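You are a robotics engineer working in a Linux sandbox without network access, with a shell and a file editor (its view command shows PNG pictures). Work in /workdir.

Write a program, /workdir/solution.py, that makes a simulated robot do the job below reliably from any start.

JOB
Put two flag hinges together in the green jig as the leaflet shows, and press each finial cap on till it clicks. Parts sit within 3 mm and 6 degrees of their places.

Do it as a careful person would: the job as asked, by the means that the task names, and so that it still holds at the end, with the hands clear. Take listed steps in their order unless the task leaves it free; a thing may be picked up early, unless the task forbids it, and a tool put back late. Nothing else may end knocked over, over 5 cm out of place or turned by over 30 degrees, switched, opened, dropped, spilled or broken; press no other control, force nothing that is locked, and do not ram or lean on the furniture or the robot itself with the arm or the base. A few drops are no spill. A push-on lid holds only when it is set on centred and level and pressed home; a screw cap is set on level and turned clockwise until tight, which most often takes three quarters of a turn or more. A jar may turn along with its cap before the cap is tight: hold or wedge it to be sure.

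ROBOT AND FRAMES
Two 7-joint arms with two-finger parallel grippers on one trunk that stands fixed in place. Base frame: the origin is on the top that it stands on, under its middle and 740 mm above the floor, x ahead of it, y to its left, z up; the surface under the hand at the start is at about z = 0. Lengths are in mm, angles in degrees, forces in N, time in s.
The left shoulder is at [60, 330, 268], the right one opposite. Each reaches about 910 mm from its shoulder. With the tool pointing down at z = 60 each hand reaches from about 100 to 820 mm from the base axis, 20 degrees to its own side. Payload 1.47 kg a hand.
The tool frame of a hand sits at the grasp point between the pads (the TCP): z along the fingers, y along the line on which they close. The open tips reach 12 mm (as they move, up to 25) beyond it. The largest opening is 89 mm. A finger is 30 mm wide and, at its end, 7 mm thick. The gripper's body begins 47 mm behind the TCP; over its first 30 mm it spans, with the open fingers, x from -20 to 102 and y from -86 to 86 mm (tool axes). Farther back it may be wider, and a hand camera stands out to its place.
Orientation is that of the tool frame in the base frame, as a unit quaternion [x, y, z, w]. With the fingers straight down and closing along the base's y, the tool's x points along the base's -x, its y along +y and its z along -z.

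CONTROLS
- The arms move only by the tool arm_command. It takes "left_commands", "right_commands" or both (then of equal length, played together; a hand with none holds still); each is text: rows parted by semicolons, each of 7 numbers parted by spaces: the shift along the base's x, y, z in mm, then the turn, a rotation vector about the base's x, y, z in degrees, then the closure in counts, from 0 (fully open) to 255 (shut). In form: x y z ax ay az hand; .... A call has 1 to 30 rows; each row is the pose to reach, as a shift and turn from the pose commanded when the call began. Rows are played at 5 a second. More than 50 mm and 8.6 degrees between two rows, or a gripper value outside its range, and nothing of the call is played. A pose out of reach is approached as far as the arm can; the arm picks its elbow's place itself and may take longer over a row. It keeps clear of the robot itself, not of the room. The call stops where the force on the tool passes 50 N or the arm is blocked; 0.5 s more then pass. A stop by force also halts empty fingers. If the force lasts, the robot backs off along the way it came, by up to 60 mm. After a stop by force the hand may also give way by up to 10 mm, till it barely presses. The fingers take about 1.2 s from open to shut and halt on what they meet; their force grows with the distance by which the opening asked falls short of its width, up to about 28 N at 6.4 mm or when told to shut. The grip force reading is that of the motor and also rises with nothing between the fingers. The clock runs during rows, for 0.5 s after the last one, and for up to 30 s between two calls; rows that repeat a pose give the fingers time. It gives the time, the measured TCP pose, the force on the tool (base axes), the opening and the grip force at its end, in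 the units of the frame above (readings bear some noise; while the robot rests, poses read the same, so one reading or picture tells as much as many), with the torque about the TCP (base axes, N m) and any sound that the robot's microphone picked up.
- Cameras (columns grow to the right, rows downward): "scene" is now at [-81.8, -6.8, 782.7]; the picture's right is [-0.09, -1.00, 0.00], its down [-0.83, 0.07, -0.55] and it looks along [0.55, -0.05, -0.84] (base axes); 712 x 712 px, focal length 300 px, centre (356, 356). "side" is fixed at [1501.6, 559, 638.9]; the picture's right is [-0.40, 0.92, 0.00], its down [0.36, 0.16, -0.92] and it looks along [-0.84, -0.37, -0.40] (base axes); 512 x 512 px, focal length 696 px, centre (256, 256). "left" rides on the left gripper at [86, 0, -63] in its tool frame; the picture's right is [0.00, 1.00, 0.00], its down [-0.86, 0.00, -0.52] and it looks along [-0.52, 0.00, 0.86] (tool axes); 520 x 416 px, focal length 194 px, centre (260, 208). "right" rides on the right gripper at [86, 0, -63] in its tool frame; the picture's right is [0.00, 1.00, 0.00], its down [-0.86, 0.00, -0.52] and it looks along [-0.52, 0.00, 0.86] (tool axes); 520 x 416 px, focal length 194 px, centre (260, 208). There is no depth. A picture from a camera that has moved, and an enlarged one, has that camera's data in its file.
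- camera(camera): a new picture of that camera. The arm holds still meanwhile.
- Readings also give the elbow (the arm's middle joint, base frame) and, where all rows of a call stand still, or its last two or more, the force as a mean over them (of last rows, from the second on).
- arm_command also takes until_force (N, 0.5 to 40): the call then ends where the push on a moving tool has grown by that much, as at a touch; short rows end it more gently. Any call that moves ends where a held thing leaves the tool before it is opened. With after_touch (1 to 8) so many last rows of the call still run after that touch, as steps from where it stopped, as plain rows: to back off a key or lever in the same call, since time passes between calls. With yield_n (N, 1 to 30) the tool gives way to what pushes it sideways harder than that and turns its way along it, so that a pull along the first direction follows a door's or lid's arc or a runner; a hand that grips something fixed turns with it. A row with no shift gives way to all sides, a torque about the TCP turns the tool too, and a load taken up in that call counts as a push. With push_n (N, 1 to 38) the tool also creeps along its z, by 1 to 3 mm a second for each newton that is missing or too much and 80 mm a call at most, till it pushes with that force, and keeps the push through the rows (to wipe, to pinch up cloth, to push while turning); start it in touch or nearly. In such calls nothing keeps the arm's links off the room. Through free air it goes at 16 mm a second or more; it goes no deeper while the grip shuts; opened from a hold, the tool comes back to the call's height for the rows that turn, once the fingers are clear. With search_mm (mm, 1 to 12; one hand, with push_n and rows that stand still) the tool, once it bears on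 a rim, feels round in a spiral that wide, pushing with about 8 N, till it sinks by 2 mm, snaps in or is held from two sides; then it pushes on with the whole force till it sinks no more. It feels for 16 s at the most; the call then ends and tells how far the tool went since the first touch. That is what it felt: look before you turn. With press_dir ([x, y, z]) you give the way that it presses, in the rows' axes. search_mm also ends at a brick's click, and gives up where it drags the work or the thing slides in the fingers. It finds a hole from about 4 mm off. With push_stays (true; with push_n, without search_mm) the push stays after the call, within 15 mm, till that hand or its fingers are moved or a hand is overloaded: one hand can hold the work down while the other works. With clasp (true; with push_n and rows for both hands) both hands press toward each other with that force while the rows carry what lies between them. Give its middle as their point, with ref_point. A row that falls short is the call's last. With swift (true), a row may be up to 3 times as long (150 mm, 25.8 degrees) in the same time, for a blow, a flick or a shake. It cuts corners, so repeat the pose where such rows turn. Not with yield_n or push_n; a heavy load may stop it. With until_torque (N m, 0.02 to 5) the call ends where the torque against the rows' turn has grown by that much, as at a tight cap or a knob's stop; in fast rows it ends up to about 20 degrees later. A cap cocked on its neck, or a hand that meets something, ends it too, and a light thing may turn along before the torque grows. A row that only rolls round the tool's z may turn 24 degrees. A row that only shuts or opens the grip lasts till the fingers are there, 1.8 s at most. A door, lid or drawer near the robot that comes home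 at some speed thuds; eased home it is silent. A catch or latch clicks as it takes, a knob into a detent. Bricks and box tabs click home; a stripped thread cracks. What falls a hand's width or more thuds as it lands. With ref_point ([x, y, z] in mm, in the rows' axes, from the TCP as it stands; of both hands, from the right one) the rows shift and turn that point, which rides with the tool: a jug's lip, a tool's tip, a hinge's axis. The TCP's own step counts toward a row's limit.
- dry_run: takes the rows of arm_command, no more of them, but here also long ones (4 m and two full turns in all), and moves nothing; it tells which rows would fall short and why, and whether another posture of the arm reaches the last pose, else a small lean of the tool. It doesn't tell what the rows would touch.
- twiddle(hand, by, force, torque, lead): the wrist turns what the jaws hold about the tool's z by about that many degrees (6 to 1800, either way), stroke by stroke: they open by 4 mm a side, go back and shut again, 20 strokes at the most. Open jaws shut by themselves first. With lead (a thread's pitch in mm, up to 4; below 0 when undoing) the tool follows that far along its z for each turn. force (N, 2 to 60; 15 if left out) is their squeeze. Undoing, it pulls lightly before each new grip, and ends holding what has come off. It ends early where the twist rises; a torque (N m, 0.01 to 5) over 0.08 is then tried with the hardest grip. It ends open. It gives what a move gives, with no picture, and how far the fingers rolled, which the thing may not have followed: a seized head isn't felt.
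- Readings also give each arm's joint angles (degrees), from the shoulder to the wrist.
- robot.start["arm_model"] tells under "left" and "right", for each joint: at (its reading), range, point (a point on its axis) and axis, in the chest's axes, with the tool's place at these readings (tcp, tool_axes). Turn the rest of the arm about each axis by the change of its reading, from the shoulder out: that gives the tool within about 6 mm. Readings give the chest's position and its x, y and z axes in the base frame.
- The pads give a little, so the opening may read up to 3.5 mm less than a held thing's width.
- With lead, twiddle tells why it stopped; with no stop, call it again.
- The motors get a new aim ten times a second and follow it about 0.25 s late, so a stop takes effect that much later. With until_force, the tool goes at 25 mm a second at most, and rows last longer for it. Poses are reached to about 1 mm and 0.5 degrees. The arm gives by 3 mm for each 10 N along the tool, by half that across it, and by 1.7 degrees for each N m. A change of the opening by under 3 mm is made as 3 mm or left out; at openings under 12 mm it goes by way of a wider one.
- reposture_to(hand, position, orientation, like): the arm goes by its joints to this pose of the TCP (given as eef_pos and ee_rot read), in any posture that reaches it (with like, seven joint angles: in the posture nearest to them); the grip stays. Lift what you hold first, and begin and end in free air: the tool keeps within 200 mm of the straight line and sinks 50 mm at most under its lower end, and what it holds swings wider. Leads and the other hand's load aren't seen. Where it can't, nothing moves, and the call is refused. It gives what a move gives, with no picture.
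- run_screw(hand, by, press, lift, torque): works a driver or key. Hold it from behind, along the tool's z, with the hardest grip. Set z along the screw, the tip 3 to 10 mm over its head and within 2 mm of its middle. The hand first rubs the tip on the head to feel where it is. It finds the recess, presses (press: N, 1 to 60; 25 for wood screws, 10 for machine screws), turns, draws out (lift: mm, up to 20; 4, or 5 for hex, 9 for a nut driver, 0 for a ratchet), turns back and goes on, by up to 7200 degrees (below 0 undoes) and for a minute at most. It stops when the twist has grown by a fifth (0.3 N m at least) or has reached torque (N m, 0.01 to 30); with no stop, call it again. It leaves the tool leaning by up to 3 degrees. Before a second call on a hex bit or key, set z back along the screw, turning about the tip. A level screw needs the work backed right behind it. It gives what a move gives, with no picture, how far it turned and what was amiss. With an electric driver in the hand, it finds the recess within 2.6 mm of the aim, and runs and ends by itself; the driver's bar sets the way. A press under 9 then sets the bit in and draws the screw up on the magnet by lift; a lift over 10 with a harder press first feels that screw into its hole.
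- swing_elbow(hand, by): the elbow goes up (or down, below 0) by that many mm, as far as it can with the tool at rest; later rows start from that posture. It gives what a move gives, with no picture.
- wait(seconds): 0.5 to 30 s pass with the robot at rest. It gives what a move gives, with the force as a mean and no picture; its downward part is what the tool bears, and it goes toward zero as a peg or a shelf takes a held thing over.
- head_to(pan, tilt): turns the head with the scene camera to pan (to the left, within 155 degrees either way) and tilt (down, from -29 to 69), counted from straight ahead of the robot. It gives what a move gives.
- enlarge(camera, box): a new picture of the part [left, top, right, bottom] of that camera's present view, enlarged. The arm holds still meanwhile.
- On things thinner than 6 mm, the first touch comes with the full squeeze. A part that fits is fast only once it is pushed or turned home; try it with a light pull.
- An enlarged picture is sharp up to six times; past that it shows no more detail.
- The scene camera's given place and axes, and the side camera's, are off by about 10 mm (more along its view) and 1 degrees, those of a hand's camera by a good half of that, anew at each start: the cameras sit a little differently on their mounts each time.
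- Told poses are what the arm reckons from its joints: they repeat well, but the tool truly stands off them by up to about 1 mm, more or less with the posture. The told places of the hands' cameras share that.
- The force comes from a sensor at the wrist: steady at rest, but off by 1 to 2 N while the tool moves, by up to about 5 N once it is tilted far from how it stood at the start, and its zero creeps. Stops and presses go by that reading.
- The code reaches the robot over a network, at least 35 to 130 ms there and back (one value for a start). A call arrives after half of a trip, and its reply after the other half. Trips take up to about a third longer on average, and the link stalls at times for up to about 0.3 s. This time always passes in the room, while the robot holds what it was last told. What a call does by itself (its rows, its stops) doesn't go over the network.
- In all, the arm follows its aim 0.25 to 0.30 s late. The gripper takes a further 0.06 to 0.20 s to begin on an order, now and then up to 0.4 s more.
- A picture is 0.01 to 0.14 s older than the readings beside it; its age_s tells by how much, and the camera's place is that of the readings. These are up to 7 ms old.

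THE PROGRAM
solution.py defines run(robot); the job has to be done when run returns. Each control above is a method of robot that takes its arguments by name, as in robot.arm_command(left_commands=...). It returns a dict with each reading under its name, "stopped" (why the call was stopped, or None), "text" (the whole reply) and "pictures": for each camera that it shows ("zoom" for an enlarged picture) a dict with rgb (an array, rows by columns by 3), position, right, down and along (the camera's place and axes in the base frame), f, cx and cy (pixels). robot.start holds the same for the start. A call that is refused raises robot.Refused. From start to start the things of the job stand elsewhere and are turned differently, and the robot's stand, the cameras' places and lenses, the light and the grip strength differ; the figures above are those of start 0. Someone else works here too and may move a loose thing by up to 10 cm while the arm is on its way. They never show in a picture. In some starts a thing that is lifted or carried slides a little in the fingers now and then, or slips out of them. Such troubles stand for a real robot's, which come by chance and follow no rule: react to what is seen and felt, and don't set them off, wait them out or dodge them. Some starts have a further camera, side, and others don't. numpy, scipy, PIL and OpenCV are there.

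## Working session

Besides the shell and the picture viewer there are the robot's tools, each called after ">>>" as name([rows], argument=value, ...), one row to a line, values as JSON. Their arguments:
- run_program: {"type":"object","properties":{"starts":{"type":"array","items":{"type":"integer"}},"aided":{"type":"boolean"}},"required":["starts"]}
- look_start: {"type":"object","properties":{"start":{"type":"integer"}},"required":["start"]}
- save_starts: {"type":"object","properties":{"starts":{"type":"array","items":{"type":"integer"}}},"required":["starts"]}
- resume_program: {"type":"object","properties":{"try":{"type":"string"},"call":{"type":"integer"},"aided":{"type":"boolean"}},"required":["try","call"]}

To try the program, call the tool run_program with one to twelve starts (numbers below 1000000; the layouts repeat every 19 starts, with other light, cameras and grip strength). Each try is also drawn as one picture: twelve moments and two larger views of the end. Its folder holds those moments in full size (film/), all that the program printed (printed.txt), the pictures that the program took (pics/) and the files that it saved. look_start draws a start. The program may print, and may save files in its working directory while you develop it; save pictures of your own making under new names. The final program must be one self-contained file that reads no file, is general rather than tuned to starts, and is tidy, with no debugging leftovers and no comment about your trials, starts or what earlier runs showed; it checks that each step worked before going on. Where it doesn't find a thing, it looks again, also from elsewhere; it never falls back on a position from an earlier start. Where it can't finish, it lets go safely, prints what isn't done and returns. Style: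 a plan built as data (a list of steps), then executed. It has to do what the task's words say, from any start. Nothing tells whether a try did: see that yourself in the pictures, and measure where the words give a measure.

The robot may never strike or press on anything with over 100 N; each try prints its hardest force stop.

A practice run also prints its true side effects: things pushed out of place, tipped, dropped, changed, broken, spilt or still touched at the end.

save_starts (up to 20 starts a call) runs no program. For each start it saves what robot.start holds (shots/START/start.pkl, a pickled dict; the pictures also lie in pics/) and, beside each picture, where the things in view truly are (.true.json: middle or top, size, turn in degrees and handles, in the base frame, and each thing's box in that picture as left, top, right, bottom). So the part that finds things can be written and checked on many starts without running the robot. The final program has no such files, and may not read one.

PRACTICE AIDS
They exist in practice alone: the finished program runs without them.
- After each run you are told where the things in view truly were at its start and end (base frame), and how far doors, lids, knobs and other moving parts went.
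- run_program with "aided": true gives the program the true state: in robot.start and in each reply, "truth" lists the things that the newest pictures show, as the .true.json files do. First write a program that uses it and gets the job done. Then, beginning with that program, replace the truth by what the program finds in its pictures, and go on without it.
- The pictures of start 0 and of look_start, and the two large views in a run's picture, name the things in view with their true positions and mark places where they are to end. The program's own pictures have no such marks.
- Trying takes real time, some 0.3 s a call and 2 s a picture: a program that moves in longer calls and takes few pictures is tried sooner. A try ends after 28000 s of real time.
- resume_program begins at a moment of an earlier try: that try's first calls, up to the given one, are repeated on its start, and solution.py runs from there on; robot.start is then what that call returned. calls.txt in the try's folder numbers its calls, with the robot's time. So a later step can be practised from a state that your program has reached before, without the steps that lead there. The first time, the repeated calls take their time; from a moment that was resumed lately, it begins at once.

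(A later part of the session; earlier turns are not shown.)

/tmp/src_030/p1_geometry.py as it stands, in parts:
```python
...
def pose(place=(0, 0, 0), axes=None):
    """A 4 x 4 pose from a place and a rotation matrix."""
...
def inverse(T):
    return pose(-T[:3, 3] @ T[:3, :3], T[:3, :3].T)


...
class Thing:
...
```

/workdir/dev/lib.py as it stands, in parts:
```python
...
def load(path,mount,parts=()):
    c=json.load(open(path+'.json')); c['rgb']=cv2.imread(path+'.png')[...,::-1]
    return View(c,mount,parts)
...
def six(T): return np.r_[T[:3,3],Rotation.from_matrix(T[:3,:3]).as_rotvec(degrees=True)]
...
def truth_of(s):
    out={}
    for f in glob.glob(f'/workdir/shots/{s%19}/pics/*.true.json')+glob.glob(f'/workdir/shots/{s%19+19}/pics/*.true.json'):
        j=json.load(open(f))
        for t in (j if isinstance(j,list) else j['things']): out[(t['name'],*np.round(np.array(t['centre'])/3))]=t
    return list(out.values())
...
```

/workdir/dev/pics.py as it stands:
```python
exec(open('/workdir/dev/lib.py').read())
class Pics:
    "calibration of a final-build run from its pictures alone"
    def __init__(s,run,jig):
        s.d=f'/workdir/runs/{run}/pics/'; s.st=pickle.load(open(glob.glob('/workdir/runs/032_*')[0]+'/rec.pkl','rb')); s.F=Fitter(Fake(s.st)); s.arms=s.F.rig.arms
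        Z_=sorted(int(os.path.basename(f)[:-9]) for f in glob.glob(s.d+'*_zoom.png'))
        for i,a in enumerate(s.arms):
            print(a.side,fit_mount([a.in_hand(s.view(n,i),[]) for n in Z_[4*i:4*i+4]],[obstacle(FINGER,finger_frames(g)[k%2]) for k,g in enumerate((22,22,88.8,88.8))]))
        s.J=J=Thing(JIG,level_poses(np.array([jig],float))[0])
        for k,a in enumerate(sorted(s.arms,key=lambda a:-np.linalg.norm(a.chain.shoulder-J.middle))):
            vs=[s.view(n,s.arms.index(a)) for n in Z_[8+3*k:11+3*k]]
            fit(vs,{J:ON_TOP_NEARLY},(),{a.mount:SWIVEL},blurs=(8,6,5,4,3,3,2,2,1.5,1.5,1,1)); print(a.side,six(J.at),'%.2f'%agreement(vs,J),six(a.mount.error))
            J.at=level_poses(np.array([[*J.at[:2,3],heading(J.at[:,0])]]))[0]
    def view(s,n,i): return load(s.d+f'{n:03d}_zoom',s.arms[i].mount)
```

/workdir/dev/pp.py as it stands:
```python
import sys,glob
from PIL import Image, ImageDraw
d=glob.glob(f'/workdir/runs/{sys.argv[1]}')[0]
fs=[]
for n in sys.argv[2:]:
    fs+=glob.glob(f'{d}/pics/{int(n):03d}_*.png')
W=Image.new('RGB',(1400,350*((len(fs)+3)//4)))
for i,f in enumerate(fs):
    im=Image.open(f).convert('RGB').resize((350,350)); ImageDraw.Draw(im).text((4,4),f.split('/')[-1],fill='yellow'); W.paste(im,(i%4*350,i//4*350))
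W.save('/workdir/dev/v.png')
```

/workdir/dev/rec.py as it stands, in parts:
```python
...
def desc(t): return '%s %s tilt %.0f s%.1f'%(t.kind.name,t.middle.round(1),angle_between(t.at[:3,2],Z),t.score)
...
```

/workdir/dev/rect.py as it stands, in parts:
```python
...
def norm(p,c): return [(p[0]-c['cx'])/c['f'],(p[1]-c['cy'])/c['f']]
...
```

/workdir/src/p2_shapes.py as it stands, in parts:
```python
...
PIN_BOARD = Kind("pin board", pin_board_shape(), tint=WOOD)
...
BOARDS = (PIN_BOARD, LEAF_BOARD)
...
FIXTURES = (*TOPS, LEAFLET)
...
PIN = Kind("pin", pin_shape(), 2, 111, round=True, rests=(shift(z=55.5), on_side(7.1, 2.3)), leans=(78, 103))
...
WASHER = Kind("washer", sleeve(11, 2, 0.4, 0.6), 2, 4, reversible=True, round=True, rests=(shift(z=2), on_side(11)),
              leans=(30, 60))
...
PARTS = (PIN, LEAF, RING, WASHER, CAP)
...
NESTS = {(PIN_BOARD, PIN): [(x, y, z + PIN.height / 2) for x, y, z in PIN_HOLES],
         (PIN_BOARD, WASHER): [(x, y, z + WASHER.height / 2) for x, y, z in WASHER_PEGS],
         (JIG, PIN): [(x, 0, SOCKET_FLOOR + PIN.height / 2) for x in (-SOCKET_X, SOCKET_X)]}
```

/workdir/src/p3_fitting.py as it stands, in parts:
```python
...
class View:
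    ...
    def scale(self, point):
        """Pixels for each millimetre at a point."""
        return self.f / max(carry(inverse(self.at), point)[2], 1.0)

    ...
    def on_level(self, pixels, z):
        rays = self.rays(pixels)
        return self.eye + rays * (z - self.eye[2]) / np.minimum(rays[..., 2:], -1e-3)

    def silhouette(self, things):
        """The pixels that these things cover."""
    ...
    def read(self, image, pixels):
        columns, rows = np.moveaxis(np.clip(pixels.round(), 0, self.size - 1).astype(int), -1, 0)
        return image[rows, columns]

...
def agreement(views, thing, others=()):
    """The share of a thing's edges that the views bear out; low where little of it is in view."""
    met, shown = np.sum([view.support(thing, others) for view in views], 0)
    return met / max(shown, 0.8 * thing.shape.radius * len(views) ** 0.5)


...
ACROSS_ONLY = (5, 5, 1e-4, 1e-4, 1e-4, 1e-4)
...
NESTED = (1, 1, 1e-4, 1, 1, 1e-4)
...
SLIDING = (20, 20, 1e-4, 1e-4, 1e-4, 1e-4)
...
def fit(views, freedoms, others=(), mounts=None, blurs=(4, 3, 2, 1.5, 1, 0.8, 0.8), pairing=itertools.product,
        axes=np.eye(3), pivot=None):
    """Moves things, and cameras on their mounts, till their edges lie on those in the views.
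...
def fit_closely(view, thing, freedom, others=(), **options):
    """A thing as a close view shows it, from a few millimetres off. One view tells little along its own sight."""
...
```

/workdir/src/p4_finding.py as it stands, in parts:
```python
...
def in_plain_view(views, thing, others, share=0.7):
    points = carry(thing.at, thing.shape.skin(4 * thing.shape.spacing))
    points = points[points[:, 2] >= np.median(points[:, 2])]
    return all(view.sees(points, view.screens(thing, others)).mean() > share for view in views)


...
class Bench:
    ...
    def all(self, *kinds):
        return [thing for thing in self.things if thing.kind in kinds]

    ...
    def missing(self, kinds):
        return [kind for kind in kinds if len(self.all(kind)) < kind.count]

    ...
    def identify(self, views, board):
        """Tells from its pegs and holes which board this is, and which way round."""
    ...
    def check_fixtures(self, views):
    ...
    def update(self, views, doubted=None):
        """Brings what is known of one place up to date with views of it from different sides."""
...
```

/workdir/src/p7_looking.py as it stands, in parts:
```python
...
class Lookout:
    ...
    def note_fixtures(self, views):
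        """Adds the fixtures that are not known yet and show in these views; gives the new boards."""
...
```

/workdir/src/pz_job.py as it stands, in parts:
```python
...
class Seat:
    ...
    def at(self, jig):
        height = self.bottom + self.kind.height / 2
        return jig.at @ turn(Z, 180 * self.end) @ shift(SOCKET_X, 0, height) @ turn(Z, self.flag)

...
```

```bash
cd /workdir; export OMP_NUM_THREADS=1; cat > /tmp/g.py <<'E'
exec(open('/workdir/dev/pics.py').read())
P=Pics('036_start106',(336,-301,-45))
Z_=sorted(int(os.path.basename(f)[:-9]) for f in glob.glob(P.d+'*_zoom.png'))
out=[]
for n in Z_[14:]:
    if n>470: break
    v=P.view(n,1); c=v.on_level(v.size/2,10)
    out.append('%d:(%d,%d)r%d'%(n,c[0],c[1],v.size[1]/2/v.scale(c)))
print(' '.join(out))
for t in truth_of(106): print(t['name'],t['centre'],t.get('yaw'))
E
python3 /tmp/g.py
```

```text
left 0.8915536993952099
right 0.86070574016536
left [ 336.61 -300.55   -1.6    -0.01   -0.11  -45.04] 0.83 [ -0.23  -1.73 -15.03  -0.58   0.33   0.23]
right [ 335.8  -301.44    1.64   -0.08   -0.25  -44.97] 0.76 [-0.6  -2.31  2.06 -0.9   0.16  0.14]
53:(533,-497)r162 56:(535,-495)r163 60:(184,-84)r162 62:(181,-84)r163 65:(335,-301)r179 66:(480,-445)r179 67:(335,-590)r180 69:(337,-301)r179 73:(482,-155)r180 74:(336,-11)r179 76:(480,-154)r180 79:(482,-446)r180 80:(338,-592)r181 84:(191,-157)r180 86:(190,-156)r180 90:(191,-446)r179 92:(193,-447)r179 96:(627,-299)r180 98:(628,-299)r180 101:(336,-10)r179 104:(46,-301)r179 106:(45,-303)r180 108:(627,-590)r179 109:(483,-734)r179 111:(627,-590)r180 115:(45,-11)r180 116:(196,128)r180 118:(44,-12)r180 121:(772,-445)r180 123:(771,-445)r179 126:(-99,-157)r180 131:(-98,-158)r180 137:(188,133)r180 141:(482,-736)r180 144:(459,-214)r124 146:(461,-216)r123 148:(532,-306)r123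 150:(532,-308)r123 152:(500,-256)r124 154:(499,-257)r123 157:(431,-332)r133 159:(431,-320)r134 161:(337,-446)r180 162:(482,-592)r180 164:(337,-446)r180 167:(481,-300)r180 169:(481,-301)r180 171:(335,-156)r180 174:(336,-156)r180 176:(191,-301)r180 178:(193,-301)r179 181:(482,-591)r180 183:(626,-154)r179 185:(625,-155)r180 188:(479,-10)r180 190:(480,-11)r179 192:(189,-12)r180 193:(334,132)r180 195:(190,-11)r180 197:(44,-157)r179 200:(45,-157)r180 203:(192,-592)r180 204:(338,-738)r180 206:(193,-592)r179 208:(47,-447)r180 210:(47,-447)r180 214:(626,-444)r180 215:(771,-589)r180 217:(627,-444)r179 219:(771,-299)r180 221:(772,-300)r180 224:(333,133)r179 228:(338,-737)r181 231:(-98,-302)r180 233:(-98,-301)r180 236:(772,-590)r180 240:(-100,-12)r180 242:(-99,-11)r180 244:(44,132)r180 246:(44,133)r180 249:(628,-737)r179 250:(483,-881)r181 252:(627,-736)r180 254:(483,-881)r180 257:(917,-444)r180 259:(917,-445)r180 264:(189,278)r179 266:(188,279)r180 273:(-244,-158)r180 275:(-244,-158)r180 278:(-316,-185)r124 280:(-317,-186)r124 284:(1074,-397)r134 286:(1078,-384)r136 288:(1020,-638)r123 290:(1021,-635)r122 294:(-379,-131)r125 296:(-378,-131)r125 302:(335,-302)r180 303:(191,-155)r179 305:(336,-302)r180 306:(191,-157)r180 309:(481,-156)r180 311:(480,-156)r180 313:(481,-447)r180 314:(338,-593)r180 316:(482,-446)r180 318:(190,-447)r180 319:(334,-592)r179 322:(191,-448)r180 324:(627,-300)r179 326:(627,-300)r179 328:(334,-10)r181 330:(335,-13)r180 332:(45,-301)r180 334:(44,-302)r179 339:(48,-592)r180 341:(47,-594)r180 345:(625,-9)r179 346:(770,-154)r180 348:(625,-10)r180 350:(627,-591)r179 352:(627,-591)r179 354:(45,-11)r180 356:(44,-13)r180 358:(771,-156)r180 360:(771,-445)r180 362:(772,-445)r179 366:(-99,-157)r180 371:(-98,-158)r180 374:(192,-738)r179 375:(481,-739)r179 377:(193,-736)r179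 380:(-97,-446)r180 382:(-98,-446)r180 385:(479,133)r180 386:(192,134)r179 387:(336,278)r179 389:(482,132)r179 391:(189,132)r180 394:(481,-737)r179 395:(771,-735)r179 398:(338,-882)r180 400:(338,-882)r180 402:(918,-299)r180 403:(918,-590)r180 405:(916,-299)r179 407:(333,279)r179 412:(-244,-303)r180 414:(-244,-301)r180 417:(772,-736)r180 418:(917,-592)r180 419:(626,-882)r180 422:(-99,133)r180 424:(-101,132)r180 426:(43,278)r180 428:(44,278)r180 432:(629,-880)r179 433:(484,-1024)r180 436:(-244,-13)r180 438:(-243,-12)r181 441:(1062,-443)r180 443:(1061,-444)r180 446:(188,423)r180 448:(187,422)r180 451:(484,-1026)r180 454:(-388,-158)r180 456:(-388,-158)r179 459:(774,-961)r130 461:(777,-957)r130 463:(759,-972)r130 465:(759,-976)r130 469:(-322,-202)r123
headed hinge pin [458.0, -472.0, 60.0] -45.0
flag leaf [166.0, -197.0, 31.0] 35.0
flag leaf [61.0, -168.0, 20.0] -42.0
red thrust ring [276.0, -373.0, 4.0] 107.0
brass washer [530.0, -544.0, 28.0] -45.0
headed hinge pin [494.0, -508.0, 60.0] -45.0
flag leaf [301.0, -167.0, 6.0] -139.0
flag leaf [140.0, 37.0, 20.0] -13.0
red thrust ring [584.0, -385.0, 4.0] -154.0
brass washer [564.0, -578.0, 28.0] -45.0
black finial cap [479.0, -590.0, 9.0] -72.0
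black finial cap [467.0, -558.0, 9.0] -132.0
flag hinge pair leaflet [566.0, -170.0, 133.0] -46.0
wooden leaf board [184.0, -84.0, 13.0] -57.0
wooden pin board [534.0, -499.0, 17.0] -45.0
```

```bash
cd /workdir; export OMP_NUM_THREADS=1; nproc; cat > /tmp/g.py <<'E'
exec(open('/workdir/dev/pics.py').read())
P=Pics('036_start106',(336,-301,-45))
B=P.F.bench
B.things=[P.J]
W=[load(f[:-4],P.arms['right' in f].mount) for f in sorted(glob.glob(P.d+'0[12]*_left.png')+glob.glob(P.d+'0[12]*_right.png'))]
P.F.lookout.note_fixtures(W)
print([desc(t) for t in B.things])
def V(*n): return [P.view(k,1) for k in n]
for pair in ((53,56),(60,62)):
    vs=V(*pair); c=vs[0].on_level(vs[0].size/2,10)
    b=min(B.all(*BOARDS),key=lambda b:np.linalg.norm(b.middle-c)); B.identify(vs,b); B.update(vs)
    print(pair,[(desc(t),round(t.score,1)) for t in B.all(*PARTS)],flush=True)
for pair in ((65,69),(73,76),(66,79),(67,80),(84,86),(90,92),(96,98),(74,101),(104,106),(108,111),(115,118),(116,137),(109,141)):
    old=list(B.things); ns=len(B.suspects)
    B.update(V(*pair))
    print(pair,'+',[(desc(t),round(t.score,1)) for t in B.things if t not in old],'-',[desc(t) for t in old if t not in B.things],'?',[(desc(t),round(t.score,1)) for t in B.suspects[ns:]],flush=True)
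print([k.name for k in B.missing(PARTS)])
pickle.dump([(t.kind.name,t.at,t.score) for t in B.things],open('/tmp/b106.pkl','wb'))
E
time timeout 560 python3 /tmp/g.py
```

```text
1
left 0.8915536993952099
right 0.86070574016536
left [ 336.61 -300.55   -1.6    -0.01   -0.11  -45.04] 0.83 [ -0.23  -1.73 -15.03  -0.58   0.33   0.23]
right [ 335.8  -301.44    1.64   -0.08   -0.25  -44.97] 0.76 [-0.6  -2.31  2.06 -0.9   0.16  0.14]
['jig [ 335.8 -301.4   41. ] tilt 0 s0.0', 'leaflet [ 567.3 -168.   132.7] tilt 0 s0.7', 'pin board [ 534.2 -496.8   16.5] tilt 0 s0.6', 'pin board [185.8 -83.4  16.5] tilt 0 s0.6']
(53, 56) [('pin [ 456.7 -471.7   59.5] tilt 0 s0.0', 0.0), ('pin [ 492.3 -506.7   59.5] tilt 0 s0.0', 0.0), ('washer [ 528.4 -543.6   28. ] tilt 0 s0.0', 0.0), ('cap [ 464.4 -557.5    8.6] tilt 101 s9.1', np.float64(9.1)), ('cap [ 477.3 -588.8    8.7] tilt 90 s9.7', np.float64(9.7)), ('thrust ring [ 581.8 -383.8    4. ] tilt 0 s7.0', np.float64(7.0))]
(60, 62) [('pin [ 456.7 -471.7   59.5] tilt 0 s0.0', 0.0), ('pin [ 492.3 -506.7   59.5] tilt 0 s0.0', 0.0), ('washer [ 528.4 -543.6   28. ] tilt 0 s0.0', 0.0), ('cap [ 464.4 -557.5    8.6] tilt 101 s9.1', np.float64(9.1)), ('cap [ 477.3 -588.8    8.7] tilt 90 s9.7', np.float64(9.7)), ('thrust ring [ 581.8 -383.8    4. ] tilt 0 s7.0', np.float64(7.0)), ('leaf [ 300.8 -168.3    5.8] tilt 90 s14.1', np.float64(14.1)), ('leaf [  61.  -169.1   20. ] tilt 0 s8.8', np.float64(8.8)), ('leaf [ 166.1 -197.9   30.6] tilt 22 s5.0', np.float64(5.0))]
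(65, 69) + [('thrust ring [ 276.  -373.5    4. ] tilt 0 s9.7', np.float64(9.7))] - [] ? [('thrust ring [ 125.9 -336.7    6.4] tilt 61 s1.9', np.float64(1.9))]
(73, 76) + [] - ['washer [ 528.4 -543.6   28. ] tilt 0 s0.0'] ? []
(66, 79) + [('pin [ 458.6 -473.1   59.5] tilt 0 s0.0', 0.0)] - ['pin [ 456.7 -471.7   59.5] tilt 0 s0.0', 'pin [ 492.3 -506.7   59.5] tilt 0 s0.0'] ? [('pin [ 489.8 -503.1   71.5] tilt 0 s1.8', np.float64(1.8)), ('pin [ 522.6 -547.    23. ] tilt 92 s2.0', np.float64(2.0)), ('thrust ring [ 585.4 -385.4    4. ] tilt 0 s2.1', np.float64(2.1)), ('washer [ 527.6 -544.7   18. ] tilt 0 s6.4', np.float64(6.4)), ('cap [ 490.  -503.3   29.6] tilt 0 s2.5', np.float64(2.5)), ('cap [ 556.  -571.9   29.6] tilt 0 s1.9', np.float64(1.9))]
(67, 80) + [] - ['pin [ 458.6 -473.1   59.5] tilt 0 s0.0'] ? [('washer [ 535.9 -551.2   18. ] tilt 0 s2.9', np.float64(2.9)), ('cap [ 488.7 -505.6   29.6] tilt 0 s3.1', np.float64(3.1)), ('cap [ 455.8 -468.9   29.5] tilt 0 s2.9', np.float64(2.9)), ('pin [ 489.9 -503.4   71.5] tilt 0 s2.8', np.float64(2.8)), ('pin [ 455.6 -469.2   71.5] tilt 0 s2.1', np.float64(2.1)), ('washer [ 527.6 -544.9   18. ] tilt 0 s6.7', np.float64(6.7)), ('cap [ 489.8 -503.7   29.6] tilt 0 s2.8', np.float64(2.8)), ('cap [ 490.  -503.6   29.6] tilt 0 s3.0', np.float64(3.0)), ('cap [ 455.8 -468.9   29.5] tilt 0 s2.8', np.float64(2.8))]
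(84, 86) + [('leaf [ 163.6 -197.6   35.3] tilt 17 s4.2', np.float64(4.2))] - ['leaf [ 166.1 -197.9   30.6] tilt 22 s5.0'] ? [('leaf [ 29.  -21.6   6.5] tilt 84 s2.1', np.float64(2.1)), ('thrust ring [  83.8 -269.3   11.4] tilt 63 s2.8', np.float64(2.8)), ('leaf [ 265.5 -216.8   22.8] tilt 90 s2.0', np.float64(2.0))]
(90, 92) + [('leaf [ 104.  -343.5    5.8] tilt 90 s4.3', np.float64(4.3))] - [] ? [('pin [  27.4 -372.3   55.5] tilt 0 s2.0', np.float64(2.0))]
(96, 98) + [('washer [ 526.6 -550.4   28. ] tilt 0 s0.0', 0.0), ('thrust ring [ 581.4 -385.9   10.2] tilt 45 s5.4', np.float64(5.4))] - ['thrust ring [ 581.1 -383.1    4. ] tilt 0 s5.3'] ? [('washer [ 560.5 -587.2   26.8] tilt 67 s1.8', np.float64(1.8))]
(74, 101) + [] - [] ? [('leaf [140.1  34.6  20.2] tilt 1 s4.4', np.float64(4.4)), ('leaf [140.2  34.6  20.1] tilt 1 s4.4', np.float64(4.4)), ('cap [126.9  37.6   8.6] tilt 102 s3.0', np.float64(3.0)), ('leaf [142.9  28.6  15.3] tilt 77 s3.0', np.float64(3.0))]
(104, 106) + [('cap [   3.9 -302.     8.7] tilt 90 s4.1', np.float64(4.1))] - ['leaf [ 104.  -343.5    5.8] tilt 90 s4.3'] ? [('cap [ -34.1 -347.9    8.7] tilt 90 s2.2', np.float64(2.2)), ('cap [ 126.9 -323.7    8.7] tilt 90 s2.0', np.float64(2.0)), ('cap [  24.5 -278.3    8.6] tilt 102 s2.1', np.float64(2.1))]
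(108, 111) + [('washer [ 561.8 -578.1   28. ] tilt 0 s0.0', 0.0)] - [] ? []
(115, 118) + [('leaf [-43.4 -12.9   5.8] tilt 90 s6.5', np.float64(6.5)), ('leaf [140.8  36.9  20. ] tilt 0 s8.0', np.float64(8.0)), ('cap [ 0.8 26.  15.2] tilt 52 s3.6', np.float64(3.6)), ('pin [-130.8   17.2   24. ] tilt 88 s3.4', np.float64(3.4)), ('cap [ 4.1 -0.8  8.7] tilt 90 s5.2', np.float64(5.2))] - [] ? [('cap [-78.7  13.1  21.5] tilt 40 s2.8', np.float64(2.8)), ('pin [-6.3 18.5 20.7] tilt 77 s2.1', np.float64(2.1)), ('pin [-7.3 18.  17.9] tilt 80 s2.1', np.float64(2.1)), ('pin [-27.7  25.    7. ] tilt 92 s2.2', np.float64(2.2)), ('pin [-6.6 18.3 20.3] tilt 78 s2.1', np.float64(2.1))]
(116, 137) + [] - [] ? [('cap [-15.3  39.7   8.7] tilt 90 s2.5', np.float64(2.5)), ('leaf [34.5  7.5  5.8] tilt 90 s2.3', np.float64(2.3)), ('leaf [ 31.6 -17.3   5.8] tilt 90 s3.0', np.float64(3.0)), ('leaf [ 32.3 -12.7   5.8] tilt 90 s2.8', np.float64(2.8)), ('leaf [29.2 23.2  5.8] tilt 90 s2.2', np.float64(2.2)), ('leaf [20.9 25.4  5.8] tilt 90 s2.8', np.float64(2.8))]
real	9m20.008s
user	9m15.810s
sys	0m0.527s
```

```bash
cd /workdir; python3 dev/pp.py 036_start106 53 56 96 98 66 79 214 217 278 280 288 459
```

```text
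(no output)
```

View /workdir/dev/v.png

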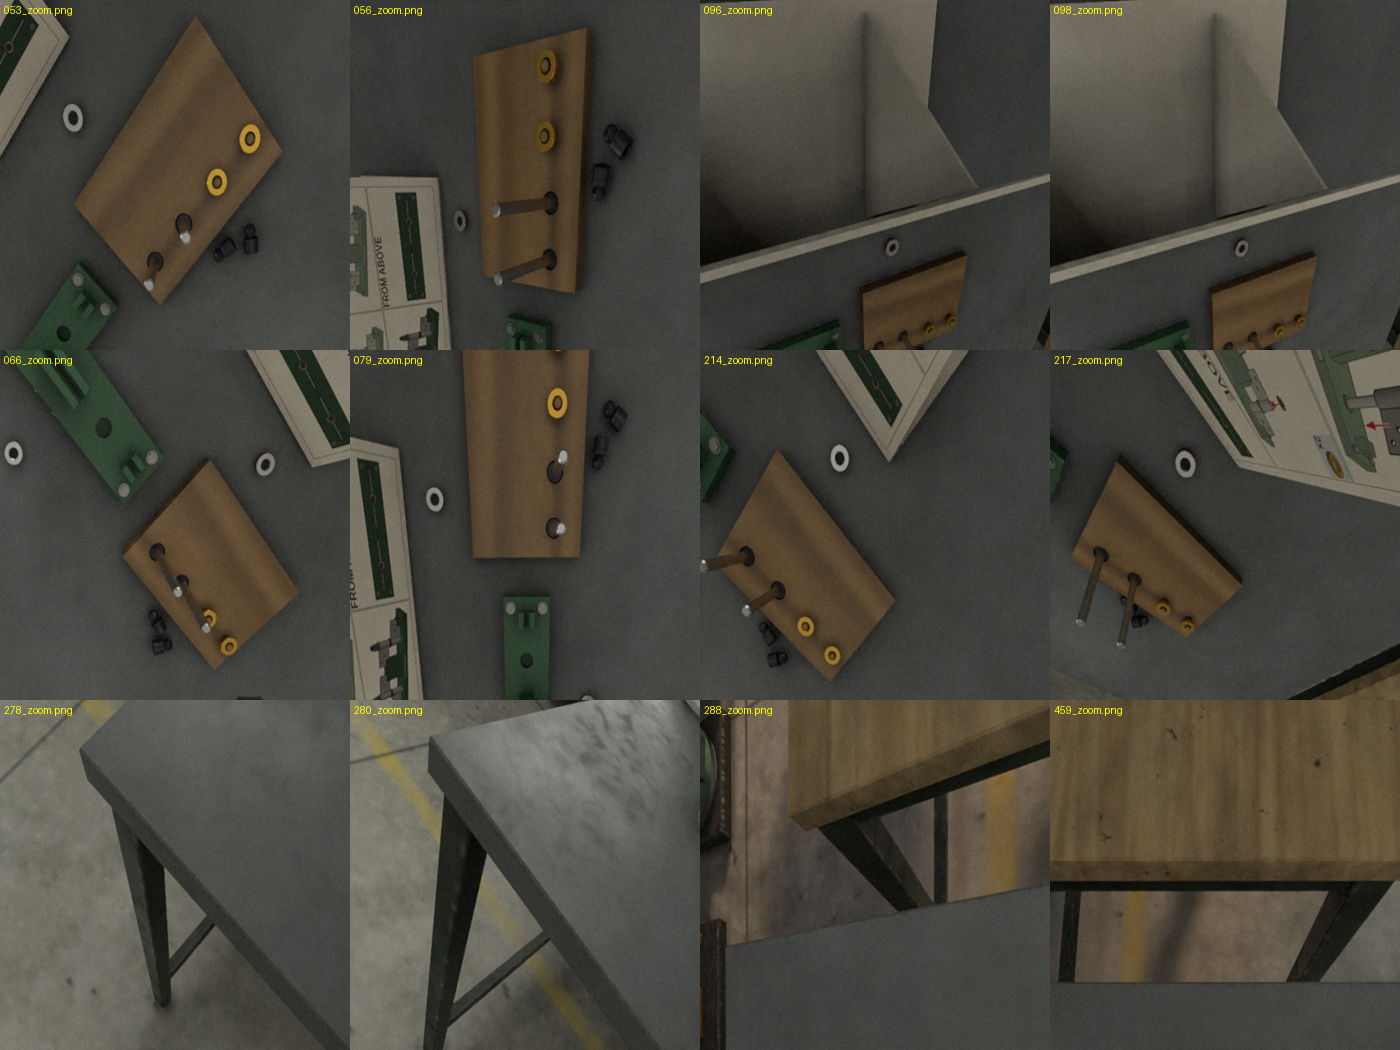

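```bash
cd /workdir; export OMP_NUM_THREADS=1; cat src/p3_fitting.py
```

```text
# ---------------------------------------------------------------- fitting shapes to pictures

class Mount:
    """How a camera truly sits, in the frame in which it is said to sit. Fits turn it about the pivot."""

    def __init__(self, pivot=(0, 0, 0)):
        self.error = np.eye(4)
        self.pivot = pivot


class View:
    """One picture with its camera, and the parts of the robot that stood in it."""

    def __init__(self, picture, mount, robot_parts=()):
        self.picture = picture
        self.rgb = np.ascontiguousarray(picture["rgb"])
        self.size = np.array(self.rgb.shape[1::-1])
        self.f = picture["f"]
        self.centre = np.array([picture["cx"], picture["cy"]]) - 0.5
        self.told = frame(picture["position"], picture["along"], picture["right"])
        self.mount = mount
        self.robot_parts = list(robot_parts)
        self.tints = {}

    @property
    def at(self):
        return self.told @ self.mount.error

    @property
    def eye(self):
        return self.at[:3, 3]

    @cached_property
    def tones(self):
        """The picture smoothed, on a scale on which dark edges count as much as light ones."""
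        return cv2.GaussianBlur(np.sqrt(self.rgb.astype(np.float32) + 6) * 20, (0, 0), 0.8)

    @cached_property
    def grain(self):
        """The usual step in tone between neighbouring pixels where there is no edge."""
        steps = np.sqrt((np.diff(self.tones[::4], axis=1) ** 2).mean(-1))
        return max(float(np.percentile(steps, 40)), 0.25)

    def shrunk(self, times):
        """The same view at a coarser scale."""
        if times < 1.3:
            return self
        rgb = cv2.resize(self.rgb, None, fx=1 / times, fy=1 / times, interpolation=cv2.INTER_AREA)
        lens = {key: self.picture[key] / times for key in ("f", "cx", "cy")}
        return View({**self.picture, **lens, "rgb": rgb}, self.mount, self.robot_parts)

    def project(self, points):
        p = carry(inverse(self.at), points)
        return p[..., :2] / np.maximum(p[..., 2:], 1.0) * self.f + self.centre

    def scale(self, point):
        """Pixels for each millimetre at a point."""
        return self.f / max(carry(inverse(self.at), point)[2], 1.0)

    def rays(self, pixels):
        xy = (np.asarray(pixels, float) - self.centre) / self.f
        return np.concatenate([xy, np.ones_like(xy[..., :1])], -1) @ self.at[:3, :3].T

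    def on_level(self, pixels, z):
        rays = self.rays(pixels)
        return self.eye + rays * (z - self.eye[2]) / np.minimum(rays[..., 2:], -1e-3)

    def silhouette(self, things):
        """The pixels that these things cover."""
        covered = np.zeros(self.size[::-1], np.uint8)
        for thing in things:
            for solid in thing.shape.solids:
                corners = carry(thing.at, solid.corners)
                corners = corners[(corners - self.eye) @ self.at[:3, 2] > 12]
                if len(corners) > 2:
                    cv2.fillPoly(covered, [cv2.convexHull(self.project(corners).round().astype(np.int32))], 1)
        return covered

    @cached_property
    def free(self):
        """The pixels that lie neither on the robot nor on the picture's border."""
        return np.pad(self.silhouette(self.robot_parts)[3:-3, 3:-3] == 0, 3)

    def tinted(self, tint):
        """How much of a tint each free pixel has."""
        if tint not in self.tints:
            shades = cv2.GaussianBlur(np.log(self.rgb + 8.0) @ tint, (0, 0), 0.9)
            self.tints[tint] = np.where(self.free, shades, np.nan).astype(np.float32)
        return self.tints[tint]

    def read(self, image, pixels):
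        columns, rows = np.moveaxis(np.clip(pixels.round(), 0, self.size - 1).astype(int), -1, 0)
        return image[rows, columns]

    def sample(self, image, points):
        return self.read(image, self.project(points))

    def sees(self, points, others=()):
        pixels = self.project(points)
        seen = self.read(self.free, pixels)
        before = ~seen & ((pixels > 3) & (pixels < self.size - 4)).all(1)
        for part in self.robot_parts:
            before[before] = ~part.hides(points[before], self.eye)
        seen |= before
        for other in others:
            seen[seen] = ~other.hides(points[seen], self.eye)
        return seen

    def screens(self, thing, others):
        """Those of the others that may hide some of a thing."""
        sight = thing.middle - self.eye
        return [other for other in others if other is not thing and np.linalg.norm(
            np.cross(unit(sight), other.middle - self.eye)) < other.shape.radius + thing.shape.radius]

    def outline(self, thing, others=()):
        """A thing's edges in view: points, pixels, normals in the picture, and weights."""
        points, tangents, seen = thing.shape.edges(carry(inverse(thing.at), self.eye))
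        points, tangents = carry(thing.at, points[seen]), tangents[seen] @ thing.at[:3, :3].T
        seen = self.sees(points, others)
        points, tangents = points[seen], tangents[seen]
        pixels = self.project(points)
        normals = unit(self.project(points + 0.1 * tangents) - pixels)[:, ::-1] * [1, -1]
        weights = np.linalg.norm(np.cross(tangents, unit(points - self.eye)), axis=1)
        return points, pixels, normals, weights

    def steps_across(self, pixels, normals, reach):
        """Edges met along each normal: how far off they lie and how clear they are (0 to 1)."""
        offsets = np.arange(-reach - 2, reach + 3)
        along = np.array([-3, -1.5, 0, 1.5, 3])[:, None, None, None] * (normals[:, None, ::-1] * [1, -1])
        grid = (pixels[:, None] + offsets[:, None] * normals[:, None] + along).astype(np.float32)
        lines = np.stack([cv2.remap(self.tones, g, None, cv2.INTER_LINEAR, borderMode=cv2.BORDER_REPLICATE)
                          for g in grid])
        tones = lines.mean(0)
        slope = np.sqrt(((tones[:, 2:] - tones[:, :-2]) ** 2).mean(-1)) / 2
        askew = np.sqrt(((lines[3] - lines[1]) ** 2).mean(-1))[:, 2:-2] / 3
        before, peak, after = slope[:, :-2], slope[:, 1:-1], slope[:, 2:]
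        fine = (after - before) / (2 * np.maximum(2 * peak - before - after, 1e-6))
        clear = np.clip((peak / self.grain - 1.0) / 2.0, 0, 1) * np.clip(2.0 - 2.5 * askew / (peak + 1e-6), 0, 1)
        return offsets[2:-2] + np.clip(fine, -0.5, 0.5), clear * ((peak > before) & (peak >= after))

    def misfit(self, pixels, normals, blur):
        """How far off the edge that belongs to each point lies, and the trust in that."""
        offsets, clear = self.steps_across(pixels, normals, int(2.5 * blur + 1))
        likely = clear * np.exp(-0.5 * (offsets / blur) ** 2)
        total = likely.sum(1)
        return (likely * offsets).sum(1) / (total + 1e-9), total / (total + 0.25)

    def support(self, thing, others=(), ignored=None):
        """The length of a thing's edges that the picture bears out, and the length in view."""
        _, pixels, normals, weights = self.outline(thing, self.screens(thing, others))
        if not len(pixels):
            return 0.0, 0.0
        if ignored is not None:
            weights = weights * (self.read(ignored, pixels) == 0)
        slack = max(1.0, 0.25 * self.scale(thing.middle))
        offsets, clear = self.steps_across(pixels, normals, int(2 * slack + 1))
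        met = (clear * np.exp(-0.5 * (offsets / slack) ** 4)).max(1)
        return float(met @ weights) * thing.shape.spacing, float(weights.sum()) * thing.shape.spacing


def agreement(views, thing, others=()):
    """The share of a thing's edges that the views bear out; low where little of it is in view."""
    met, shown = np.sum([view.support(thing, others) for view in views], 0)
    return met / max(shown, 0.8 * thing.shape.radius * len(views) ** 0.5)


FREE = (20, 20, 20, 20, 20, 20)
ACROSS = (5, 5, 1e-4, 0.2, 0.2, 5)
ACROSS_ONLY = (5, 5, 1e-4, 1e-4, 1e-4, 1e-4)
IN_FINGERS = (3, 0.3, 3, 0.5, 5, 0.5)
DANGLING = (0.1, 0.3, 0.2, 0.5, 0.17, 1e-4)
PIVOTING = (0.15, 0.3, 0.07, 0.5, 0.2, 1e-4)
THREADED = (0.1, 0.1, 5, 1e-4, 1e-4, 10)
COCKED = (1, 1, 3, 8, 8, 10)
NESTED = (1, 1, 1e-4, 1, 1, 1e-4)
RESTING = (20, 20, 3, 6, 6, 20)
SIDEWAYS = (1e-4, 0.1, 1e-4, 1e-4, 1e-4, 1e-4)
SWIVEL = (1e-4, 1e-4, 1e-4, 0.3, 0.3, 0.3)
SLIDING = (20, 20, 1e-4, 1e-4, 1e-4, 1e-4)
ON_TOP = (20, 20, 1e-4, 1e-4, 1e-4, 10)
ON_TOP_NEARLY = (20, 20, 1.0, 0.1, 0.1, 10)


def nudge(twist, about):
    """The small motion (mm, radians) about a point, as a pose."""
    return pose(about + twist[:3], cv2.Rodrigues(twist[3:])[0]) @ pose(-about)


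def fit(views, freedoms, others=(), mounts=None, blurs=(4, 3, 2, 1.5, 1, 0.8, 0.8), pairing=itertools.product,
        axes=np.eye(3), pivot=None):
    """Moves things, and cameras on their mounts, till their edges lie on those in the views.

    freedoms and mounts tell for each how far it may go along and about the axes (mm, degrees).
    Things turn about the pivot, or else about their middles.
    """
    unknowns = {**freedoms, **(mounts or {})}
    slots = {unknown: slice(6 * i, 6 * i + 6) for i, unknown in enumerate(unknowns)}
    slack = np.concatenate([[*f[:3], *np.radians(f[3:])] for f in unknowns.values()])
    springs = np.kron(np.eye(2 * len(unknowns)), axes) / slack
    stiffness = springs @ springs.T
    gone = np.zeros(len(stiffness))
    sights = [(view, thing, view.screens(thing, others)) for view, thing in pairing(views, freedoms)]
    for blur in blurs:
        system, pull = stiffness.copy(), -stiffness @ gone
        pivots = {thing: thing.middle if pivot is None else pivot for thing in freedoms}
        for view, thing, screens in sights:
            points, pixels, normals, weights = view.outline(thing, screens)
            if not len(points):
                continue
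            misfit, trust = view.misfit(pixels, normals, blur)
            p = carry(inverse(view.at), points)
            slope = np.column_stack([normals, -(normals * p[:, :2]).sum(1) / p[:, 2]]) * view.f / p[:, 2:]
            outer = slope @ view.at[:3, :3].T
            rows = np.zeros((len(points), len(gone)))
            turning, axis = np.cross(points - pivots[thing], outer), thing.at[:3, 2] * thing.kind.round
            rows[:, slots[thing]] = np.hstack([outer, turning - np.outer(turning @ axis, axis)])
            if view.mount in slots:
                inner, levers = outer @ view.told[:3, :3], carry(inverse(view.told), points) - view.mount.pivot
                rows[:, slots[view.mount]] = -np.hstack([inner, np.cross(levers, inner)])
            weighed = rows.T * trust * weights / blur ** 2
            system += weighed @ rows
            pull += weighed @ misfit
        step = np.linalg.solve(system, pull)
        gone += step
        for thing in freedoms:
            thing.at = nudge(step[slots[thing]], pivots[thing]) @ thing.at
        for mount in mounts or ():
            mount.error = nudge(step[slots[mount]], mount.pivot) @ mount.error


def fit_closely(view, thing, freedom, others=(), **options):
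    """A thing as a close view shows it, from a few millimetres off. One view tells little along its own sight."""
    if freedom in (ACROSS, ACROSS_ONLY):
        options["axes"] = frame(view.eye, view.rays(view.size / 2), view.at[:3, 0])[:3, :3]
    seen, scale = thing.placed(thing.at), view.scale(thing.middle)
    for density, blurs in ((1.6, (4, 3, 2, 1.2)), (6, (3, 2, 1.5, 1, 1))):
        fit([view.shrunk(scale / density)], {seen: freedom}, others, blurs=blurs, **options)
    seen.score = agreement([view.shrunk(scale / 2.5)], seen, others)
    return seen


def fit_mount(views, fingers):
    """Finds how a hand's camera sits from views of its fingers; tells how well they then agree."""
    mount, ticks = views[0].mount, np.arange(-13.0, 13.1)
    shifts, scores = grid(ticks, ticks, 1.5 * ticks), 0
    for view, thing in zip(views, fingers):
        points, _, normals, _ = (column[::3] for column in view.outline(thing))
        pixels = view.project(points - (shifts @ view.at[:3, :3].T)[:, None])
        shades = cv2.GaussianBlur(np.log(view.rgb.mean(-1) + 8), (0, 0), 2.5)
        sides = [view.read(shades, pixels + side * normals) for side in (-4, 4)]
        scores += np.clip(np.abs(sides[0] - sides[1]), 0, 0.8).sum(1)
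    mount.error = mount.error @ pose(shifts[np.argmax(scores)])
    fit(views, dict.fromkeys(fingers, SIDEWAYS), mounts={mount: (3, 3, 3, 0.1, 0.1, 0.1)}, pairing=zip)
    return np.mean([agreement([view], thing) for view, thing in zip(views, fingers)])


class EdgeMap:
    """Where edges of each of twelve directions lie in part of a view, at a coarser scale."""

    def __init__(self, view, middle, radius, known, density=1.1):
        self.view = view
        self.zoom = min(1.0, density / view.scale(middle))
        self.density = self.zoom * view.scale(middle)
        half = int(radius * self.density) + 4
        self.corner = np.round(view.project(middle) * self.zoom) - half
        tones = view.tones if self.zoom > 0.8 else cv2.GaussianBlur(view.tones, (0, 0), 0.5 / self.zoom)
        warp = np.column_stack([np.eye(2) * self.zoom, -self.corner])
        patch = cv2.warpAffine(tones, warp, (2 * half + 1,) * 2, borderMode=cv2.BORDER_REPLICATE)
        inside = cv2.warpAffine(1 - 0.7 * known, warp, (2 * half + 1,) * 2)
        dx, dy = cv2.Scharr(patch, -1, 1, 0, scale=1 / 32), cv2.Scharr(patch, -1, 0, 1, scale=1 / 32)
        xx, xy, yy = (dx * dx).mean(-1), (dx * dy).mean(-1), (dy * dy).mean(-1)
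        slope, direction = np.sqrt(xx + yy), 0.5 * np.arctan2(2 * xy, xx - yy)
        ridge = slope - 0.6 * cv2.GaussianBlur(slope, (0, 0), 1.5)
        clear = np.clip(ridge / max(view.grain * self.zoom ** 0.5, 0.6) - 0.4, 0, 1) * inside
        self.maps = np.stack([self.spread(clear * np.cos(direction - k * np.pi / 12) ** 16) for k in range(12)])

    @staticmethod
    def spread(response):
        response = response.astype(np.float32)
        return cv2.GaussianBlur(cv2.dilate(response, np.ones((2, 2))), (0, 0), 0.6)

    def slide(self, thing, reach, others=()):
        """Slides a thing level by up to reach mm to where its edges match best."""
        _, pixels, normals, weights = self.view.outline(thing, others)
        if weights.sum() * thing.shape.spacing < 0.8 * thing.shape.radius:
            return Thing(thing.kind, thing.at)
        span = int(reach * self.density + 0.5)
        windows = np.lib.stride_tricks.sliding_window_view(self.maps, (2 * span + 1,) * 2, (1, 2))
        some = slice(None, None, 1 + len(pixels) // 160)
        cell = np.round(pixels[some] * self.zoom - self.corner + 0.5).astype(int) - span
        cell = np.clip(cell, 0, windows.shape[1] - 1)
        direction = np.round(np.arctan2(normals[some, 1], normals[some, 0]) * 12 / np.pi).astype(int) % 12
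        share = (weights[some] / weights[some].sum()).astype(np.float32)
        scores = np.einsum("i,ijk->jk", share, windows[direction, cell[:, 1], cell[:, 0]])
        _, score, _, best = cv2.minMaxLoc(scores)
        middle = thing.middle
        moved = self.view.on_level(self.view.project(middle) + (np.array(best) - span) / self.zoom, middle[2])
        return Thing(thing.kind, pose(moved - middle) @ thing.at, score)
```

```bash
cd /workdir; export OMP_NUM_THREADS=1; cat > /tmp/g2.py <<'E'
exec(open('/workdir/dev/pics.py').read())
P=Pics('036_start106',(336,-301,-45))
B=P.F.bench
B.things=[Thing(ALLK[k],a,s) for k,a,s in pickle.load(open('/tmp/b106.pkl','rb'))]
B.things=B.all(*FIXTURES)
def V(*n): return [P.view(k,1) for k in n]
def col(view,part):
    covered = view.silhouette([part])
    width = 2 * int(8 * view.scale(part.middle)) + 1
    around = cv2.dilate(covered, np.ones((width, width))) - covered
    inside, outside = (np.log(view.rgb[(mask > 0) & view.free] + 8.0) for mask in (covered, around))
    if not len(inside): return 'none'
    return '%.2f/%.2f'%(np.percentile(inside[:, 1] - inside[:, 2], 55),np.percentile(inside.mean(1), 92) - np.median(outside.mean(1)))
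top=B.all(PIN_BOARD)[0]
for pair in ((53,56),(73,76),(66,79),(67,80),(96,98),(108,111),(162,181),(214,217),(313,316),(350,352)):
    views=V(*pair); B.check_fixtures(views); print(pair,six(top.at)[[0,1,5]])
    for kind in (PIN,WASHER):
        for nest in NESTS[top.kind,kind]:
            part=Thing(kind,top.at@pose(nest)); a=part.at
            if in_plain_view(views,part,B.things,.6):
                fit(views, {part: NESTED if kind is PIN else SLIDING}, B.things)
                print('   ',kind.name,six(inverse(a)@part.at),'%.2f'%agreement(views,part,B.things),['%.2f'%agreement([v],part,B.things) for v in views],[col(v,part) for v in views])
E
time timeout 560 python3 /tmp/g2.py
```

```text
left 0.8915536993952099
right 0.86070574016536
left [ 336.61 -300.55   -1.6    -0.01   -0.11  -45.04] 0.83 [ -0.23  -1.73 -15.03  -0.58   0.33   0.23]
right [ 335.8  -301.44    1.64   -0.08   -0.25  -44.97] 0.76 [-0.6  -2.31  2.06 -0.9   0.16  0.14]Traceback (most recent call last):
  File "/tmp/g2.py", line 4, in <module>
    B.things=[Thing(ALLK[k],a,s) for k,a,s in pickle.load(open('/tmp/b106.pkl','rb'))]
                                                          ~~~~^^^^^^^^^^^^^^^^^^^^^^
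FileNotFoundError: [Errno 2] No such file or directory: '/tmp/b106.pkl'

real	0m1.464s
user	0m1.255s
sys	0m0.159s
```

```bash
cd /workdir; export OMP_NUM_THREADS=1; cat > /tmp/g0.py <<'E'
exec(open('/workdir/dev/pics.py').read())
P=Pics('036_start106',(336,-301,-45))
B=P.F.bench
def V(*n): return [P.view(k,1) for k in n]
if not os.path.exists('/tmp/b106.pkl'):
    B.things=[P.J]
    W=[load(f[:-4],P.arms['right' in f].mount) for f in sorted(glob.glob(P.d+'0[12]*_left.png')+glob.glob(P.d+'0[12]*_right.png'))]
    P.F.lookout.note_fixtures(W)
    for pair in ((53,56),(60,62)):
        vs=V(*pair); c=vs[0].on_level(vs[0].size/2,10)
        b=min(B.all(*BOARDS),key=lambda b:np.linalg.norm(b.middle-c)); B.identify(vs,b)
    pickle.dump([(t.kind.name,t.at,t.score) for t in B.things],open('/tmp/b106.pkl','wb'))
B.things=[Thing(ALLK[k],a,s) for k,a,s in pickle.load(open('/tmp/b106.pkl','rb'))]
E
cat > /tmp/g2.py <<'E'
exec(open('/tmp/g0.py').read())
def col(view,part):
    covered = view.silhouette([part])
    width = 2 * int(8 * view.scale(part.middle)) + 1
    around = cv2.dilate(covered, np.ones((width, width))) - covered
    inside, outside = (np.log(view.rgb[(mask > 0) & view.free] + 8.0) for mask in (covered, around))
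    if not len(inside): return 'none'
    return '%.2f/%.2f'%(np.percentile(inside[:, 1] - inside[:, 2], 55),np.percentile(inside.mean(1), 92) - np.median(outside.mean(1)))
top=B.all(PIN_BOARD)[0]
for pair in ((53,56),(73,76),(66,79),(67,80),(96,98),(108,111),(162,181),(214,217),(313,316),(350,352)):
    views=V(*pair); B.check_fixtures(views); print(pair,six(top.at)[[0,1,5]])
    for kind in (PIN,WASHER):
        for nest in NESTS[top.kind,kind]:
            part=Thing(kind,top.at@pose(nest)); a=part.at
            if in_plain_view(views,part,B.things,.6):
                fit(views, {part: NESTED if kind is PIN else SLIDING}, B.things)
                print('   ',kind.name,six(inverse(a)@part.at)[[0,1,3,4]],'%.2f'%agreement(views,part,B.things),*['%.2f'%agreement([v],part,B.things) for v in views],*[col(v,part) for v in views],*['%.2f'%fit_closely(v,part,ACROSS_ONLY,B.things).score for v in views])
E
time timeout 560 python3 /tmp/g2.py
```

```text
left 0.8915536993952099
right 0.86070574016536
left [ 336.61 -300.55   -1.6    -0.01   -0.11  -45.04] 0.83 [ -0.23  -1.73 -15.03  -0.58   0.33   0.23]
right [ 335.8  -301.44    1.64   -0.08   -0.25  -44.97] 0.76 [-0.6  -2.31  2.06 -0.9   0.16  0.14]
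(53, 56) [ 532.46 -496.87  -44.72]
    pin [ 0.47 -0.43 -0.78 -0.35] 0.59 0.40 0.70 0.25/0.64 0.26/0.11 0.46 0.80
    pin [ 0.33 -0.26 -0.92 -0.03] 0.62 0.30 0.76 0.11/0.70 0.28/0.14 0.41 0.79
    washer [ 0.   -1.12 -0.   -0.  ] 0.55 0.79 0.30 0.82/0.59 0.89/0.13 0.97 0.77
    washer [ 0.14 -1.03 -0.   -0.  ] 0.46 0.59 0.31 0.83/0.57 0.89/0.12 0.95 0.77
(73, 76) [ 532.07 -506.37  -45.06]
    washer [ 1.49 -1.69  0.    0.  ] 0.30 0.31 0.28 0.72/0.09 0.68/0.07 0.35 0.33
    washer [ 1.67 -1.7   0.    0.  ] 0.32 0.31 0.33 0.69/0.11 0.66/0.03 0.32 0.42
(66, 79) [ 531.65 -502.01  -44.81]
    pin [ 0.06  0.48 -0.03  0.04] 0.23 0.31 0.08 0.25/0.31 0.23/0.78 0.70 0.13
    pin [-0.73  3.04 -0.18  0.4 ] 0.31 0.45 0.05 0.25/0.51 0.22/0.78 0.69 0.41
    washer [ 0.24  1.09  0.   -0.  ] 0.21 0.27 0.15 0.35/0.64 0.75/0.51 0.23 0.21
(67, 80) [ 531.65 -502.01  -44.81]
    pin [-0.09  0.31 -0.19  0.01] 0.25 0.33 0.08 0.25/0.28 0.23/0.76 0.68 0.47
    pin [ 0.99 -0.15 -0.96 -0.88] 0.27 0.36 0.10 0.24/0.59 0.24/0.79 0.59 0.13
    washer [ 0.75  0.54  0.   -0.  ] 0.21 0.20 0.23 0.33/0.68 0.74/0.50 0.22 0.21
(96, 98) [ 530.63 -502.55  -45.1 ]
    washer [ 1.01 -1.65 -0.   -0.  ] 0.50 0.48 0.53 0.81/0.15 0.83/0.16 0.40 0.49
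    washer [ 1.79 -1.85  0.    0.  ] 0.39 0.34 0.44 0.81/0.07 0.74/0.06 0.35 0.47
(108, 111) [ 530.93 -497.85  -44.98]
    washer [ 0.32  0.03 -0.   -0.  ] 0.62 0.94 0.28 0.81/0.45 0.84/0.13 0.98 0.81
    washer [ 0.53  0.06 -0.    0.  ] 0.58 0.94 0.19 0.82/0.44 0.83/0.11 0.98 0.82
(162, 181) [ 533.47 -498.8   -44.94]
    pin [-0.33 -0.32 -0.13  0.02] 0.67 0.68 0.66 0.20/0.62 0.25/0.70 0.67 0.66
    pin [-0.44 -0.3  -0.1   0.25] 0.70 0.72 0.66 0.26/0.53 0.21/0.68 0.73 0.65
    washer [ 0.07 -0.32  0.   -0.  ] 0.87 0.79 0.95 0.86/0.46 0.83/0.57 0.81 0.97
    washer [ 0.27 -0.37  0.   -0.  ] 0.84 0.74 0.93 0.85/0.43 0.84/0.55 0.78 0.96
(214, 217) [ 533.23 -500.21  -44.97]
    pin [-0.46  0.83  0.36  0.03] 0.75 0.76 0.73 0.30/0.10 0.22/-0.01 0.75 0.84
    pin [-0.37  0.62 -0.16  0.06] 0.64 0.70 0.60 0.32/0.48 0.24/0.03 0.70 0.68
    washer [-0.02  0.27  0.    0.  ] 0.78 0.93 0.59 0.83/0.52 0.84/0.18 0.94 0.72
    washer [ 0.21  0.2   0.   -0.  ] 0.74 0.93 0.52 0.82/0.49 0.83/0.15 0.94 0.52
(313, 316) [ 531.42 -498.03  -45.09]
    pin [-1.05 -0.57 -0.92  0.04] 0.59 0.46 0.64 0.07/0.78 0.22/0.07 0.45 0.74
    pin [-1.79 -0.43 -0.05  0.13] 0.57 0.35 0.66 0.13/0.80 0.28/0.05 0.40 0.78
    washer [-1.49  0.22  0.   -0.  ] 0.56 0.93 0.13 0.84/0.57 0.84/0.12 0.93 0.75
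(350, 352) [ 529.69 -499.01  -45.28]
    pin [0.38 2.28 0.09 0.66] 0.65 0.69 0.63 0.31/-0.09 0.33/0.07 0.81 0.69
    washer [-0.67  1.61  0.    0.  ] 0.60 0.90 0.29 0.82/0.45 0.85/0.26 0.97 0.85
    washer [-0.51  1.97  0.    0.  ] 0.61 0.93 0.27 0.81/0.50 0.85/0.23 0.99 0.83
real	0m12.511s
user	0m11.708s
sys	0m0.352s
```

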